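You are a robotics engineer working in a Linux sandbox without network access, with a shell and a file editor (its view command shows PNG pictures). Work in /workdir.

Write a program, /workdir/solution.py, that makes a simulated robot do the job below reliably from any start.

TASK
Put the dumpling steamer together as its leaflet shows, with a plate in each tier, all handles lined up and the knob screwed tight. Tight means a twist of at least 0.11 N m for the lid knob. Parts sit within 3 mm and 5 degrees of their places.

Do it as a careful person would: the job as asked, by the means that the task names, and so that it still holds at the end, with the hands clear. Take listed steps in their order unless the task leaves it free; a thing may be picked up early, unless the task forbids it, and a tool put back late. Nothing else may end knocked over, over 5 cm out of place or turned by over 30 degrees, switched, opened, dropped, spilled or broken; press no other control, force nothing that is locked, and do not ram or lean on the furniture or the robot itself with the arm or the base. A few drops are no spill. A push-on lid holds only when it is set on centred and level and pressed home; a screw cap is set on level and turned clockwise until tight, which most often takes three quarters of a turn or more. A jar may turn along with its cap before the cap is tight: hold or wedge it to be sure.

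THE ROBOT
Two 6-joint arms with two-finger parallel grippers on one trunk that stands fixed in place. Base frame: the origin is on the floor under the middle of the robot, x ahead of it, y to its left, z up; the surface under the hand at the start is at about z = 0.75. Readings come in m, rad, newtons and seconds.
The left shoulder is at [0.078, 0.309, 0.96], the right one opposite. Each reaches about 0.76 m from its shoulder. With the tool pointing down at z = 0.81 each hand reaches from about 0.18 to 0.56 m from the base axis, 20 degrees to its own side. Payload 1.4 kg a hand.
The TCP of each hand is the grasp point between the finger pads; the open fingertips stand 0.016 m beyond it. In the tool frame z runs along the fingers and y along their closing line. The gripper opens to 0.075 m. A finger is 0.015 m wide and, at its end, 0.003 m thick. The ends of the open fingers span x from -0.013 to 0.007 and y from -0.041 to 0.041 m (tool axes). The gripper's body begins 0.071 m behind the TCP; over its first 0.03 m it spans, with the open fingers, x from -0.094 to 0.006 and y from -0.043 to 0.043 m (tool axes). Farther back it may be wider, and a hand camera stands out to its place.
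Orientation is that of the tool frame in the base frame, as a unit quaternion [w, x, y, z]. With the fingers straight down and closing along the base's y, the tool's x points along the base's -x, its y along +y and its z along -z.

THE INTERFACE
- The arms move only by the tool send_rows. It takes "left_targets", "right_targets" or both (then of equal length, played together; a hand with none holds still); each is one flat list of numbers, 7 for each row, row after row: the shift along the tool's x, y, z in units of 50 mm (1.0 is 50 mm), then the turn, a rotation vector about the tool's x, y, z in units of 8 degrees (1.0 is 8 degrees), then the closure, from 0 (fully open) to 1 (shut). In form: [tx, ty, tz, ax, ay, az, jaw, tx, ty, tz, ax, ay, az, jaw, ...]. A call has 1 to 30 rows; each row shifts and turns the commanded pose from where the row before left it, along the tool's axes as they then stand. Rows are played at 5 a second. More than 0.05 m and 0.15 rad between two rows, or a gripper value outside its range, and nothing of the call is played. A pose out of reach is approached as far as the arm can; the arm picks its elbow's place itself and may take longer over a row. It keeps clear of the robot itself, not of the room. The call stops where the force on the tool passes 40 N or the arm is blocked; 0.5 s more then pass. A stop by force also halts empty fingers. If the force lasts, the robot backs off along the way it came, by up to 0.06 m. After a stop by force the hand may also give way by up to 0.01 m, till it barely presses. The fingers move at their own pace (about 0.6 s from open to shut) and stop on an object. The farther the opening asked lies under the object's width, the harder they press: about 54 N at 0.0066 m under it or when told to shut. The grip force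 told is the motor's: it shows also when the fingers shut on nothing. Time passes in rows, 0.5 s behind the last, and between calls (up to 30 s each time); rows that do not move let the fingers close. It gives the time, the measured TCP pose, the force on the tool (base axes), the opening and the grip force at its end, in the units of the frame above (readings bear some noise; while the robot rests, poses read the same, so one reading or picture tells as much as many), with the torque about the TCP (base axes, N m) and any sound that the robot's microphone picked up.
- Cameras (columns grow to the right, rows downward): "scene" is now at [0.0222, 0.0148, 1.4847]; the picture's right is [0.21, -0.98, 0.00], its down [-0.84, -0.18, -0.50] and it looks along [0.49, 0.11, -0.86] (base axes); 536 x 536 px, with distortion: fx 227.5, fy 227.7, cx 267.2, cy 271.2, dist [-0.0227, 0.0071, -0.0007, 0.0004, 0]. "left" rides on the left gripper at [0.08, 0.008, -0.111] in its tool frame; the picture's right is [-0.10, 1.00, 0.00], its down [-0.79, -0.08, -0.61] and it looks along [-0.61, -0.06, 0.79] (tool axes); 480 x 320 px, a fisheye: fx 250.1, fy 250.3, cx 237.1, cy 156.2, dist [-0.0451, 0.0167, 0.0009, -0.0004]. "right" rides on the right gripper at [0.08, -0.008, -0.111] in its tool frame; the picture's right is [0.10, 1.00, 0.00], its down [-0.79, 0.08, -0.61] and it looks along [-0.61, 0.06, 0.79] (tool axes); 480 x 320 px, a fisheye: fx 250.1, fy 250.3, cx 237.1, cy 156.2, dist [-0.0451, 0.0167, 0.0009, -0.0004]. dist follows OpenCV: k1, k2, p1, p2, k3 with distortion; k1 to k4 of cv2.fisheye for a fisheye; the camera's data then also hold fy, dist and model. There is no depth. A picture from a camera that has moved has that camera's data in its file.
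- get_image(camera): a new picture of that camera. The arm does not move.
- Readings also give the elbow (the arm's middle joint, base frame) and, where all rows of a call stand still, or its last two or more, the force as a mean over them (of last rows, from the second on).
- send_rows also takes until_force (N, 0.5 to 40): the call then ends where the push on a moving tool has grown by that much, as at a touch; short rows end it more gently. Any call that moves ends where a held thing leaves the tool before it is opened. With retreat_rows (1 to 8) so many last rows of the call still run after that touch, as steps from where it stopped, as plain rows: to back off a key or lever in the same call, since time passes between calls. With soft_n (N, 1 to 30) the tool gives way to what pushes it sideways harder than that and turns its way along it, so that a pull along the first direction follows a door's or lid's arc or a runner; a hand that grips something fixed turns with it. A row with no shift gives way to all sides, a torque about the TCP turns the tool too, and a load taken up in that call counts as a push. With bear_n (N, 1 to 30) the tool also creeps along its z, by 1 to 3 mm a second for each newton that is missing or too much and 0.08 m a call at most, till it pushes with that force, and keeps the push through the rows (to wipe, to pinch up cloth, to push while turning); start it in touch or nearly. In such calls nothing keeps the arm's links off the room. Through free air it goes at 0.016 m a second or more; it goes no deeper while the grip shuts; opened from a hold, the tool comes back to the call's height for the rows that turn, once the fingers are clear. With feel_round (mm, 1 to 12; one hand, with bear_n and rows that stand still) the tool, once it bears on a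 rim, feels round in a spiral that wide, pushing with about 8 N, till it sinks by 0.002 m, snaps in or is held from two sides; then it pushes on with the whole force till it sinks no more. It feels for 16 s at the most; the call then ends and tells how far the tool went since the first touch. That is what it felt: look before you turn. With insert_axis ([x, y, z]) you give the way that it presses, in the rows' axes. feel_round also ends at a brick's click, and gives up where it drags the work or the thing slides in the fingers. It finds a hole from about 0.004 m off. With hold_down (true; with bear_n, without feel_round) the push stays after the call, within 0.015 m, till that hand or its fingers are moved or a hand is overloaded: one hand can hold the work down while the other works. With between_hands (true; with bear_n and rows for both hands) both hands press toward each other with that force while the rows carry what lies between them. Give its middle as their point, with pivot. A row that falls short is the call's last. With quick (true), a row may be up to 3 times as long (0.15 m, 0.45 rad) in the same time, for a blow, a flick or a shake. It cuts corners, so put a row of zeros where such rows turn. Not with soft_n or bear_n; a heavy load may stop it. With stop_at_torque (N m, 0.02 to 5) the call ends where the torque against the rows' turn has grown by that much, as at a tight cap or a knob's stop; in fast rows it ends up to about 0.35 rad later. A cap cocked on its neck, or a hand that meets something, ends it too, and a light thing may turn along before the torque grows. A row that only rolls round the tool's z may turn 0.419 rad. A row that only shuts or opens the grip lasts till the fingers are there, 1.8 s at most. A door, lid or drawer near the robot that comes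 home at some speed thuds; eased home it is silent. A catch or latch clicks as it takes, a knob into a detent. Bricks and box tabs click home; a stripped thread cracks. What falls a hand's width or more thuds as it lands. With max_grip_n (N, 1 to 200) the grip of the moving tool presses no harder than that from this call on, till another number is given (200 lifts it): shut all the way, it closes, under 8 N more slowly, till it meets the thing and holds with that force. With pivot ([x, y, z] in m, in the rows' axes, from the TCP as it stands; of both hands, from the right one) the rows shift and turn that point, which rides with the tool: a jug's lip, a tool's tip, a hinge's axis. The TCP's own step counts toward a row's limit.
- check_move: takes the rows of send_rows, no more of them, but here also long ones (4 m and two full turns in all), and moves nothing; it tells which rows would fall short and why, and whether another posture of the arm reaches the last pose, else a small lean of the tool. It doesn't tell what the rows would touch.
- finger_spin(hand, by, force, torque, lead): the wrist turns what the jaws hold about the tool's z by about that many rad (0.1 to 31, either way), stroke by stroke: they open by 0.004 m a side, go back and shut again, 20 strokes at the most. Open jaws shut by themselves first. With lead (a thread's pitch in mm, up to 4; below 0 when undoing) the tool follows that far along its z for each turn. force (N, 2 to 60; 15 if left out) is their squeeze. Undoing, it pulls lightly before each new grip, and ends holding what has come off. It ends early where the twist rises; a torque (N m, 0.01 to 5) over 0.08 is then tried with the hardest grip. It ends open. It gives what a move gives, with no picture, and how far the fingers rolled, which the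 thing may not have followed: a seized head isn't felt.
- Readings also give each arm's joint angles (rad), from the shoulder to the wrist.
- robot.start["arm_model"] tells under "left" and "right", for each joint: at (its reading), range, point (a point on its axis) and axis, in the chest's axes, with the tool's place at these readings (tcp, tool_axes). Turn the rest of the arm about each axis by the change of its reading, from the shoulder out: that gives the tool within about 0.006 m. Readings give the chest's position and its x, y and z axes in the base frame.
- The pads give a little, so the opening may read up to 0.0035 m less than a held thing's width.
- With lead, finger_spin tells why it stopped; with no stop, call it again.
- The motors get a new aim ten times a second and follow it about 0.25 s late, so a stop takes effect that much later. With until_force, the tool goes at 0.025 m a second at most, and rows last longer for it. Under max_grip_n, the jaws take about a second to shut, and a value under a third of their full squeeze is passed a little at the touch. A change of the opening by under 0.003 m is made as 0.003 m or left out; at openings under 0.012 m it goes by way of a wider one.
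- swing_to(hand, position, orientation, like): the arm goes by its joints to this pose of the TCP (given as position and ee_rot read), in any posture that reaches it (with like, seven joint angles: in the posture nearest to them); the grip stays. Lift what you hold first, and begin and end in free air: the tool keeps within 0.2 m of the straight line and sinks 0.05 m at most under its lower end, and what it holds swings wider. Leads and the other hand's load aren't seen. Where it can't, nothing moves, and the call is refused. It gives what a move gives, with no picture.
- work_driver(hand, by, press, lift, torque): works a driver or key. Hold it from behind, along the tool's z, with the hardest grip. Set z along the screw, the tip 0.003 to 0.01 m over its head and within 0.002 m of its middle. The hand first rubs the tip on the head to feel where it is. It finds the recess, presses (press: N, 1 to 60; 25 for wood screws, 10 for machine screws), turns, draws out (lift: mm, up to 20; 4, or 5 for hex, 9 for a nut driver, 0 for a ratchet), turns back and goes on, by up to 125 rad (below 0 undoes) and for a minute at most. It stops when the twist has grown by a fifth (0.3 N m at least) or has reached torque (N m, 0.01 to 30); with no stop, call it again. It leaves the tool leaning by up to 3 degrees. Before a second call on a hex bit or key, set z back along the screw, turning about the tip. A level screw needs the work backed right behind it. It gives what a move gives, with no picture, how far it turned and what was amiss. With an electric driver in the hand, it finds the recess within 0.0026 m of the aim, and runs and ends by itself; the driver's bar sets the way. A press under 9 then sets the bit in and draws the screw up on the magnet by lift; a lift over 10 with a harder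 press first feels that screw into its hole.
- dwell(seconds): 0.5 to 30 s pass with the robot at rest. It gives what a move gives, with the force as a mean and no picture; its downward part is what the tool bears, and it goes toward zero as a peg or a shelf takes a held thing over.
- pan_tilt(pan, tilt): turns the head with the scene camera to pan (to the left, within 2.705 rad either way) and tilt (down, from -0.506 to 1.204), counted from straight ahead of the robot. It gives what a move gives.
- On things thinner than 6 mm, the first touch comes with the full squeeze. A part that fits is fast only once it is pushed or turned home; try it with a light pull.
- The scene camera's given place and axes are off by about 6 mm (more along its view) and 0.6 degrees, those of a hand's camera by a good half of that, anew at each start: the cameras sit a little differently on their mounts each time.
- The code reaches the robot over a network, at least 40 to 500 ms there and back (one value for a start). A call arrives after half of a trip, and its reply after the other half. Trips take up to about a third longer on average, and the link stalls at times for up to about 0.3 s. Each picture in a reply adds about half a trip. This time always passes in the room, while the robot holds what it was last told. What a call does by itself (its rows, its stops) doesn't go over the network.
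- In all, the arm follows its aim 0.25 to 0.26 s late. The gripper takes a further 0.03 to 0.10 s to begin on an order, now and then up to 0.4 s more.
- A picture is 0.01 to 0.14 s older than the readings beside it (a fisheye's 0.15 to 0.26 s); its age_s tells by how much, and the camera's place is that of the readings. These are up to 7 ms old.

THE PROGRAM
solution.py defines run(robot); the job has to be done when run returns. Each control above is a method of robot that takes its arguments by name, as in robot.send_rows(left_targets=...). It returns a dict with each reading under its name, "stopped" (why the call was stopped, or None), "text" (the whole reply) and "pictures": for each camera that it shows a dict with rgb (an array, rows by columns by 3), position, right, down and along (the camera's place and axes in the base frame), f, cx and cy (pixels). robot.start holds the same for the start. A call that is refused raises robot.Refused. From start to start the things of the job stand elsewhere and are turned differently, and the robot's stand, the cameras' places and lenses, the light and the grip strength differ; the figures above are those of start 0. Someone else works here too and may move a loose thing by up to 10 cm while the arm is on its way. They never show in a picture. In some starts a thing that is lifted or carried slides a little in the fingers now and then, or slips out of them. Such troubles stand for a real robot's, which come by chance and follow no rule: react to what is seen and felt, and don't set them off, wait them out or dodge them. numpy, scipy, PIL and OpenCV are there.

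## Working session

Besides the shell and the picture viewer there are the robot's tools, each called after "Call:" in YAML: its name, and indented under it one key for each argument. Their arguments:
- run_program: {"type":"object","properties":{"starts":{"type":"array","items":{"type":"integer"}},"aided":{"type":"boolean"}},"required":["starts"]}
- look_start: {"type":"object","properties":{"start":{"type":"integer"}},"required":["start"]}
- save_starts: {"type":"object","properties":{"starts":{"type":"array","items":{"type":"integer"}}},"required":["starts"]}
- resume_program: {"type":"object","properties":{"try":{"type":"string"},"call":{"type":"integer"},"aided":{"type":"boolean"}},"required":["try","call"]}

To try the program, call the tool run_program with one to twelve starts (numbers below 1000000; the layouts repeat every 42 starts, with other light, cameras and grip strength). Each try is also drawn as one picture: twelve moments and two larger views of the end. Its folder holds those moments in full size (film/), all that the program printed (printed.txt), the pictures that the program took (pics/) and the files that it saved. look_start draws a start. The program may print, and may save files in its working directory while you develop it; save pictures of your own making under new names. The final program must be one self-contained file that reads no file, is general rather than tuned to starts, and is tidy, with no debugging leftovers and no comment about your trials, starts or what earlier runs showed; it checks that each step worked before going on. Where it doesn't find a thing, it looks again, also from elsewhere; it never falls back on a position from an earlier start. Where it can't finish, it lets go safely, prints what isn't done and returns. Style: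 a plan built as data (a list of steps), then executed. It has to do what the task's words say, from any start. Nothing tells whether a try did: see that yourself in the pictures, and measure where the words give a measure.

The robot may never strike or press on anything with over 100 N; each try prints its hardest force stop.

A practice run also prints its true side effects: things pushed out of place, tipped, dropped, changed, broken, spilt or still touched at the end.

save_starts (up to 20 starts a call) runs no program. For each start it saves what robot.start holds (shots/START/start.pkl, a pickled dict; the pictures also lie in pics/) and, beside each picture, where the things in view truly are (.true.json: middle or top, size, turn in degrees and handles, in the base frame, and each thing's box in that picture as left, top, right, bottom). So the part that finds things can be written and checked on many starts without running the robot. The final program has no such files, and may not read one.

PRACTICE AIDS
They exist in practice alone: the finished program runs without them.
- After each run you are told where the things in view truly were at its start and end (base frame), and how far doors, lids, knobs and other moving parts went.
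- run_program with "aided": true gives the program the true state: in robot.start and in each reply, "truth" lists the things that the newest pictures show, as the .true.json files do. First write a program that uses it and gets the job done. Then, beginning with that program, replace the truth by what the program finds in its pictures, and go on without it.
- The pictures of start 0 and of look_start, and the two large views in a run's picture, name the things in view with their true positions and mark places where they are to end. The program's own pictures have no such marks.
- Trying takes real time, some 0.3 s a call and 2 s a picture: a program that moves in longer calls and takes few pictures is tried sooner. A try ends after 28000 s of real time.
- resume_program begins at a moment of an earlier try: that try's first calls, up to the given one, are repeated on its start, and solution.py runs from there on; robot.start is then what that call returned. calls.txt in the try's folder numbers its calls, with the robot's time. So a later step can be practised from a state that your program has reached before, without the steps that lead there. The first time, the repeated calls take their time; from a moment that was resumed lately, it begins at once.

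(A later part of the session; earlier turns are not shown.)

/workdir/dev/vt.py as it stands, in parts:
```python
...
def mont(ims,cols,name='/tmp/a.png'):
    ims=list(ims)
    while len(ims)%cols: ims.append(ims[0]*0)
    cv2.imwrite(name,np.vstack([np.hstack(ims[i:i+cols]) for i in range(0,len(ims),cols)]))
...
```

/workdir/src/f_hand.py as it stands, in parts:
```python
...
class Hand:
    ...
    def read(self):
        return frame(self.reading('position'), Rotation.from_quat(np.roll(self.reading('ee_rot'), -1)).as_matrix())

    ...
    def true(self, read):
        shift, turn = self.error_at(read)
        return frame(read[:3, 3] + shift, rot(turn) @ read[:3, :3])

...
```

```bash
cd /workdir; cat dev/end.py; grep -h 'misfit.*plate' runs/01[67]*/trace.txt | cut -c1-170; grep -n -m1 -A14 'fit_in.*plate-pot' runs/017_start13/trace.txt | cut -c1-200 | tail -3; awk '/STEP plate in the second/,/DONE plate in the second/' runs/017_start13/trace.txt | tail -24 | cut -c1-210
```

```text
import sys; exec(open('/workdir/dev/vt.py').read())
for run in sys.argv[1:]:
    S=load_all(f'/workdir/runs/{run}/surveys.pkl'); print(run); last=None
    for s in S:
        ts=[t for t in s['truth'] if t['name'] in KIND]
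        pot=[t for t in ts if 'pot' in t['name']]
        if not pot: continue
        pot=pot[0]; c=np.array(pot['centre'])
        on=sorted([t for t in ts if np.linalg.norm((t['centre']-c)[:2])<.02 and t is not pot],key=lambda t:t['foot_top_z'][0])
        line=f"pot {(c[:2]*1e3).round().astype(int)} {pot['yaw']:.0f} | "+' '.join(f"{KIND[t['name']][0]}({(t['centre'][0]-c[0])*1e3:.0f},{(t['centre'][1]-c[1])*1e3:.0f}"+(f";{wrap(t['yaw']-pot['yaw'],180):.0f})" if KIND[t['name']] in('tier','lid') else ')') for t in on)
        if line!=last: print('  ',line)
        last=line
 119.5 c74     misfit is_seated<add 0.7 -0.0 0.3 0.0 TRUE plate-pot [ 2.0  1.0 73.5] yaw 83 tilt 0 EST [ 2.2 -0.8 73.0] yaw 90.0 tilt 0.3
 211.9 c130     misfit is_seated<add 0.8 0.2 0.6 0.0 TRUE plate-pot [  3.0  -1.0 115.5] yaw 86 tilt 0 EST [  2.1   0.1 115.2] yaw -89.6 tilt 0.6
 315.0 c192     misfit is_seated<add 0.7 0.4 0.4 0.0 TRUE plate-pot [  5.0   3.0 157.5] yaw -14 tilt 0 EST [  1.4   0.8 157.4] yaw -89.8 tilt 0.4
 138.0 c71     misfit is_seated<add 1.9 -0.6 0.5 0.0 TRUE plate-pot [ 4.0  0.0 73.5] yaw 75 tilt 0 EST [ 2.9  1.0 72.4] yaw 89.9 tilt 0.5
 262.4 c138     misfit is_seated<add 1.4 0.6 0.7 0.0 TRUE plate-pot [  3.0   4.0 115.5] yaw -17 tilt 0 EST [  1.1   0.7 115.6] yaw 89.8 tilt 0.7
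 141.0 c80     misfit is_seated<add 0.1 0.4 0.5 0.0 TRUE plate-pot [ 2.0  1.0 73.5] yaw 7 tilt 0 EST [ 0.2  1.1 73.4] yaw 89.9 tilt 0.5
 261.1 c151     misfit is_seated<add 0.2 0.6 0.2 0.0 TRUE plate-pot [  2.0   3.0 115.5] yaw 7 tilt 0 EST [ -0.1   2.7 115.6] yaw 89.5 tilt 0.2
 368.8 c214     misfit is_seated<add 1.8 0.8 0.4 0.0 TRUE plate-pot [  3.0   4.0 157.5] yaw -31 tilt 0 EST [  1.0  -1.3 157.8] yaw -89.8 tilt 0.4
 107.2 c68     misfit is_seated<add 0.7 0.1 0.2 0.0 TRUE plate-pot [ 3.0  1.0 73.5] yaw 4 tilt 0 EST [ 1.7 -0.3 73.1] yaw -89.9 tilt 0.2
 236.3 c154     misfit is_seated<add 1.5 0.2 0.5 0.0 TRUE plate-pot [  4.0   2.0 115.5] yaw -57 tilt 0 EST [  2.8  -0.0 115.2] yaw 90.0 tilt 0.5
 366.1 c236     misfit is_seated<add 1.2 0.1 0.6 0.0 TRUE plate-pot [  4.0   3.0 157.5] yaw -33 tilt 0 EST [  2.3   1.4 157.1] yaw -75.3 tilt 0.6
 123.4 c70     misfit is_seated<add 1.4 -0.2 0.8 0.0 TRUE plate-pot [ 4.0  0.0 73.5] yaw -90 tilt 0 EST [ 2.8 -0.5 72.8] yaw 89.9 tilt 0.8
 233.2 c133     misfit is_seated<add 0.4 0.4 0.4 0.0 TRUE plate-pot [  3.0   4.0 115.5] yaw -51 tilt 0 EST [  0.5   1.2 115.4] yaw -74.9 tilt 0.4
 340.5 c189     misfit is_seated<add 0.5 0.5 0.3 0.0 TRUE plate-pot [  5.0   4.0 157.5] yaw 21 tilt 0 EST [  0.0   0.3 157.5] yaw 44.8 tilt 0.3
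 124.2 c73     misfit is_seated<add 0.9 0.6 0.1 0.0 TRUE plate-pot [ 3.0 -1.0 73.5] yaw 83 tilt 0 EST [ 1.9 -0.4 73.5] yaw -90.0 tilt 0.1
 304.7 c189     misfit is_seated<add 2.7 0.1 0.5 0.0 TRUE plate-pot [  5.0   2.0 115.5] yaw 84 tilt 0 EST [  4.3   3.6 115.1] yaw 89.7 tilt 0.5
 423.8 c258     misfit is_seated<add 0.5 0.5 0.8 0.0 TRUE plate-pot [  2.0   4.0 157.5] yaw -16 tilt 0 EST [  2.1   3.1 157.5] yaw 89.8 tilt 0.8
 136.8 c77     misfit is_seated<add 1.2 0.2 0.6 0.0 TRUE plate-pot [ 2.0  1.0 73.5] yaw 7 tilt 0 EST [ 1.6  1.5 73.2] yaw -89.5 tilt 0.6
 259.3 c148     misfit is_seated<add 1.4 1.5 0.2 0.0 TRUE plate-pot [  3.0   4.0 115.5] yaw 4 tilt 0 EST [  1.1   1.7 116.6] yaw 89.8 tilt 0.2
 370.3 c208     misfit is_seated<add 2.0 0.6 0.4 0.0 TRUE plate-pot [  2.0   0.0 157.5] yaw -33 tilt 0 EST [  2.0  -0.1 157.8] yaw 89.9 tilt 0.4
 128.2 c70     misfit is_seated<add 1.6 -0.5 0.1 0.0 TRUE plate-pot [ 3.0  1.0 73.5] yaw -90 tilt 0 EST [ 2.8  0.2 72.4] yaw -89.8 tilt 0.1
 234.9 c124     misfit is_seated<add 0.6 0.7 0.0 0.0 TRUE plate-pot [  4.0   3.0 115.5] yaw -52 tilt 0 EST [  1.3  -0.2 115.6] yaw -74.5 tilt 0.0
 351.9 c181     misfit is_seated<add 1.5 0.6 0.4 0.0 TRUE plate-pot [  5.0   2.0 157.5] yaw 21 tilt 0 EST [  1.9  -0.6 157.7] yaw 44.9 tilt 0.4
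131- 128.2 c72 left fit_in<add n2 to [362 108 872] off [ 0.9 -0.7  0.9] 0.4 F [-1.9  1.8 -0.5] TRUE plate-pot [  0.0   3.0 101.5] yaw 7 tilt 1 EST [-0.8  3.0 98.9] yaw 90.0 tilt 0.4
132- 131.9 c73 left fit_in<add n2 to [364 105 844] off [ 0.3 -0.9  3.0] 0.5 F [ 1.0 -0.3  1.6] TRUE plate-pot [ 2.0  1.0 73.5] yaw 7 tilt 0 EST [ 1.0 -0.3 71.0] yaw -89.7 tilt 0.4
133- 133.4 c74 left fit_in<add n1 to [364 105 846] off [ 0.7 -0.6  2.0] 0.4 F [-0.8 -0.2 -2.3] TRUE plate-pot [ 2.0  1.0 74.5] yaw 7 tilt 0 EST [ 1.4  0.1 72.9] yaw -89.6 tilt 0.2
 236.1 c134     bias [-8.8  2.2  3.1] [ 3.1 -0.4 -0.5] TRUE plate-pot [  2.0   8.0 172.5] yaw 5 tilt 8 EST [  1.2   7.2 173.1] yaw -89.6 tilt 8.8
 238.3 c135 right reach<fit_in n1 to [367  99 947] off [ 1.4 -1.0 -0.6] 0.5 F [ 3.6  5.8 -0.5] TRUE plate-pot [  7.0   4.0 170.5] yaw 4 tilt 8 EST [  5.4   4.2 172.0] yaw 89.7 tilt 9.0
 239.5 c136 right reach<fit_in n1 to [365 101 949] off [-0.0  0.6  1.9] 0.2 F [3.9 5.8 1.3] TRUE plate-pot [  6.0   6.0 173.5] yaw 5 tilt 8 EST [  3.9   5.9 174.5] yaw -89.9 tilt 9.0
 240.6 c137 right reach<fit_in n1 to [366 101 948] off [0.4 1.1 0.7] 0.2 F [ 0.8  0.9 -0.6] TRUE plate-pot [  7.0   6.0 172.5] yaw 5 tilt 8 EST [  4.3   6.4 173.3] yaw -89.8 tilt 9.2
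 241.8 c138 right reach<fit_in n1 to [366  99 943] off [ 0.1 -1.2 -3.7] 0.3 F [-0.5  0.0 -0.6] TRUE plate-pot [  6.0   4.0 168.5] yaw 4 tilt 8 EST [  4.0   4.0 168.9] yaw 89.8 tilt 8.8
 241.8 c139   pic44 find_load<view<look q 0.52 (93+21) moved 0.3 0.3 plate [0.0s]
 241.8 c139     in hand [ 6.2 -0.3 25.1] z [-25.1   0.4 -51.5] w 15.6
 241.8 c139   pic44 look<fit_in<add q 0.52 (123+25) moved 1.3 0.7 tier err [ 0.3 -1.6  0.1] yaw 0.1 tilt 0.0/0 [0.7s]
 241.8 c139     bias [-7.9  1.9  2.9] [ 2.6 -0.2 -1.0] TRUE plate-pot [  6.0   4.0 168.5] yaw 4 tilt 8 EST [  5.0   3.5 168.9] yaw 89.2 tilt 8.1
 244.0 c140 right reach<fit_in n1 to [365 101 946] off [-0.5  0.3 -0.9] 0.4 F [ 2.0  3.0 -0.5] TRUE plate-pot [  5.0   5.0 170.5] yaw 5 tilt 8 EST [  3.4   5.5 171.6] yaw -90.0 tilt 8.7
 244.0 c141   pic45 find_load<view<look q 0.52 (93+21) moved 0.1 0.2 plate [0.0s]
 244.0 c141     in hand [ 6.2 -0.3 25.2] z [-25.1   0.3 -51.5] w 15.6
 244.0 c141   pic45 look<fit_in<add q 0.52 (124+24) moved 2.3 1.0 tier err [ 0.3 -1.6  0.1] yaw 0.1 tilt 0.0/0 [0.7s]
 244.0 c141     bias [-6.2  1.4  1.5] [ 1.9  0.5 -1.0] TRUE plate-pot [  5.0   5.0 170.5] yaw 5 tilt 8 EST [  5.0   4.9 170.0] yaw 89.9 tilt 7.7
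 247.2 c142 right fit_in<add n1 to [365 100 932] off [-0.5 -0.5  1.4] 0.3 F [-2.4 -3.1 -2.2] TRUE plate-pot [  4.0   5.0 158.5] yaw 5 tilt 10 EST [  3.3   4.9 157.9] yaw -89.7 tilt 9.0
 251.1 c143 right fit_in<add n2 to [363  96 919] off [ 0.8 -0.0  3.7] 0.6 F [-1.0 -2.1 -1.3] TRUE plate-pot [  0.0   2.0 143.5] yaw 5 tilt 1 EST [ -0.0   0.0 143.9] yaw 89.8 tilt 0.6
 254.7 c144 right fit_in<add n2 to [366 100 891] off [1.1 0.2 5.1] 0.7 F [1.0 0.7 2.2] TRUE plate-pot [  2.0   5.0 115.5] yaw 5 tilt 0 EST [  2.9   3.3 115.2] yaw 89.8 tilt 0.7
 256.1 c145 right fit_in<add n1 to [366 100 896] off [1.4 0.1 7.2] 0.6 F [-0.8 -1.4 -0.2] TRUE plate-pot [  3.0   4.0 120.5] yaw 5 tilt 0 EST [  3.2   3.2 120.3] yaw 89.7 tilt 0.5
 257.2 c146 right jaws 40 -> 39.6 0.1
 259.3 c147 right release<add n2 to [361  95 934] off [-0.0  1.2 -2.2] 0.3 F [ 0.0 -0.5 -1.8] 
 259.3 c148   pic46 look<add<attempt q 0.41 (235+65) moved 1.8 0.9 plate err [ 0.6 -2.4  4.8] yaw 0.0 tilt 0.5/0 [0.8s]
 259.3 c148     bias [-5.1  1.2  2.1] [ 2.7  0.0 -0.9]
 259.3 c148     misfit is_seated<add 1.4 1.5 0.2 0.0 TRUE plate-pot [  3.0   4.0 115.5] yaw 4 tilt 0 EST [  1.1   1.7 116.6] yaw 89.8 tilt 0.2
 259.3 c148 DONE plate in the second tier
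```

```bash
cd /workdir && python dev/end.py 016_start0 016_start6 016_start15 017_start0 017_start13 017_start20 | cut -c1-170; python - <<'E'
import json,glob
t=json.load(open(glob.glob('/workdir/shots/0/pics/*scene*.true.json')[0]))
t=t if isinstance(t,list) else t['things']
for x in t[:4]: print(x)
E
```

```text
016_start0
   pot [407 154] -91 | 
   pot [407 154] -91 | t(1,0;0)
   pot [407 154] -91 | t(1,1;0) p(2,1)
   pot [407 154] -91 | t(1,1;0) p(2,1) t(2,2;-1)
   pot [407 154] -91 | t(1,1;0) p(2,1) t(3,1;0) p(3,-1)
   pot [407 154] -91 | t(1,1;0) p(2,1) t(2,0;0) p(3,-2) t(3,-1;0)
   pot [407 154] -91 | t(1,1;0) p(2,1) t(2,0;0) p(3,-2) t(4,1;0) p(5,3)
016_start6
   pot [519  98] -90 | 
016_start15
   pot [527 165] -88 | 
   pot [527 165] -88 | t(2,-1;0)
   pot [527 165] -88 | t(1,1;0) p(3,1)
   pot [527 165] -88 | t(1,1;0) p(3,1) t(2,0;0)
   pot [527 165] -88 | t(1,1;0) p(3,0) t(2,2;0) p(4,2)
   pot [527 165] -88 | t(1,1;0) p(3,0) t(1,1;0) p(3,1) t(2,2;7)
   pot [527 165] -88 | t(1,1;0) t(1,1;0) p(3,1) t(2,2;7) p(4,3)
017_start0
   pot [407 154] -91 | 
   pot [407 154] -91 | t(1,-1;0)
   pot [407 154] -91 | t(1,0;0) p(3,-1)
   pot [407 154] -91 | t(1,1;-1) p(3,0) t(3,2;-2)
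   pot [407 154] -91 | t(1,1;-1) p(3,0) t(3,2;-1) p(5,2)
   pot [407 154] -91 | t(1,1;-1) p(3,0) t(1,1;-1) p(3,1) t(1,1;-1)
   pot [407 154] -91 | t(1,1;-1) p(3,0) t(1,1;-1) p(3,1) t(1,3;0) p(2,4)
   pot [407 154] -91 | t(1,1;-1) t(1,1;-1) t(1,3;0) l(2,4;0)
017_start13
   pot [366 102] -92 | 
   pot [366 102] -92 | t(1,1;1)
   pot [366 102] -92 | t(0,1;0) p(2,1)
   pot [366 102] -92 | t(1,1;0) p(2,1) t(2,3;0)
   pot [366 102] -92 | t(1,1;0) p(2,1) t(1,3;0) p(3,4)
   pot [366 102] -92 | t(1,1;0) p(2,1) t(1,2;0) p(2,4) t(1,0;1)
   pot [366 102] -92 | t(1,1;0) p(2,1) t(1,2;0) p(2,3) t(0,0;1) p(2,0)
   pot [366 102] -92 | t(1,1;0) t(1,2;0) p(2,3) t(0,0;1) p(2,0)
   pot [366 102] -92 | t(1,1;0) t(1,2;0) t(1,1;1) l(3,1;1)
017_start20
   pot [362 111] -96 | 
   pot [362 111] -96 | t(1,0;0)
   pot [362 111] -96 | t(1,1;1) p(3,1)
   pot [362 111] -96 | t(1,1;1) p(3,1) t(1,1;1)
   pot [362 111] -96 | t(1,1;1) p(3,1) t(3,1;1) p(4,3)
   pot [362 111] -96 | t(1,1;1) p(3,1) t(3,2;1) p(4,3) t(3,1;0)
   pot [362 111] -96 | t(1,1;1) p(3,1) t(3,2;1) p(4,3) t(4,2;1) p(5,2)
   pot [362 111] -96 | t(1,1;1) t(3,1;1) t(5,1;1) l(5,0;-1)
{'name': 'steamer pot', 'centre': [0.407, 0.154, 0.785], 'size': [0.188, 0.144, 0.07], 'yaw': -91.0, 'tilt': 0, 'foot_top_z': [0.75, 0.82], 'box': [225, 250, 280, 294]}
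{'name': 'steamer tier', 'centre': [0.346, 0.393, 0.784], 'size': [0.188, 0.144, 0.052], 'yaw': -59.0, 'tilt': 0, 'foot_top_z': [0.758, 0.81], 'box': [154, 254, 210, 295]}
{'name': 'perforated plate', 'centre': [0.316, -0.077, 0.77], 'size': [0.134, 0.134, 0.025], 'yaw': 172.0, 'tilt': 0, 'foot_top_z': [0.758, 0.783], 'box': [293, 293, 334, 330]}
{'name': 'steamer tier', 'centre': [0.516, 0.403, 0.784], 'size': [0.188, 0.144, 0.052], 'yaw': -59.0, 'tilt': 0, 'foot_top_z': [0.758, 0.81], 'box': [171, 219, 221, 255]}
```

```bash
cd /workdir && ls runs/012_start21 runs/012_start21/pics | head -30; cat > /tmp/t.py <<'E'
exec(open('/workdir/dev/vt.py').read())
ims=[]
for s in range(40):
    for cam in ('right','left'):
        th=json.load(open(glob.glob(f'/workdir/shots/{s}/pics/*{cam}*.true.json')[0])); th=th if isinstance(th,list) else th['things']
        k=[t for t in th if t['name']=='lid knob']
        if k and (k[0]['tilt']>5 or len(ims)<4):
            print(s,cam,k[0]); im=cv2.imread(glob.glob(f'/workdir/shots/{s}/pics/*{cam}.png')[0]); b=k[0]['box']; c=((b[0]+b[2])//2,(b[1]+b[3])//2)
            st=pickle.load(open(f'/workdir/shots/{s}/start.pkl','rb')); im=st['pictures'][cam]['rgb'][...,::-1].copy()
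            ims.append(cv2.resize(cv2.getRectSubPix((255*(im/255)**.6).astype(np.uint8),(60,60),c),None,fx=4,fy=4,interpolation=cv2.INTER_CUBIC)[::-1,::-1])
mont(ims,4)
E
python /tmp/t.py
```

```text
runs/012_start21:
calls.txt
film
film.png
log.pkl
pics
printed.txt
solution.py

runs/012_start21/pics:
000_left.json
000_left.png
000_right.json
000_right.png
000_scene.json
000_scene.png
004_scene.json
004_scene.png
0 right {'name': 'lid knob', 'centre': [0.486, -0.266, 0.77], 'size': [0.032, 0.032, 0.024], 'yaw': 155.0, 'tilt': 0, 'foot_top_z': [0.758, 0.782], 'box': [168, 160, 185, 180]}
0 left {'name': 'lid knob', 'centre': [0.486, -0.266, 0.77], 'size': [0.032, 0.032, 0.024], 'yaw': 155.0, 'tilt': 0, 'foot_top_z': [0.758, 0.782], 'box': [-5, 169, 5, 182]}
1 right {'name': 'lid knob', 'centre': [0.57, -0.354, 0.77], 'size': [0.032, 0.032, 0.024], 'yaw': -60.0, 'tilt': 0, 'foot_top_z': [0.758, 0.782], 'box': [176, 175, 187, 192]}
1 left {'name': 'lid knob', 'centre': [0.57, -0.354, 0.77], 'size': [0.032, 0.032, 0.024], 'yaw': -60.0, 'tilt': 0, 'foot_top_z': [0.758, 0.782], 'box': [-6, 184, 5, 198]}
21 right {'name': 'lid knob', 'centre': [0.211, -0.105, 0.762], 'size': [0.032, 0.032, 0.024], 'yaw': 146.0, 'tilt': 180, 'foot_top_z': [0.75, 0.774], 'box': [340, -14, 370, 13]}
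21 left {'name': 'lid knob', 'centre': [0.211, -0.105, 0.762], 'size': [0.032, 0.032, 0.024], 'yaw': 146.0, 'tilt': 180, 'foot_top_z': [0.75, 0.774], 'box': [-13, 61, 5, 82]}
34 right {'name': 'lid knob', 'centre': [0.424, -0.329, 0.762], 'size': [0.032, 0.032, 0.024], 'yaw': -10.0, 'tilt': 180, 'foot_top_z': [0.75, 0.774], 'box': [139, 77, 161, 100]}
34 left {'name': 'lid knob', 'centre': [0.424, -0.329, 0.762], 'size': [0.032, 0.032, 0.024], 'yaw': -10.0, 'tilt': 180, 'foot_top_z': [0.75, 0.774], 'box': [-20, 164, -10, 177]}
```

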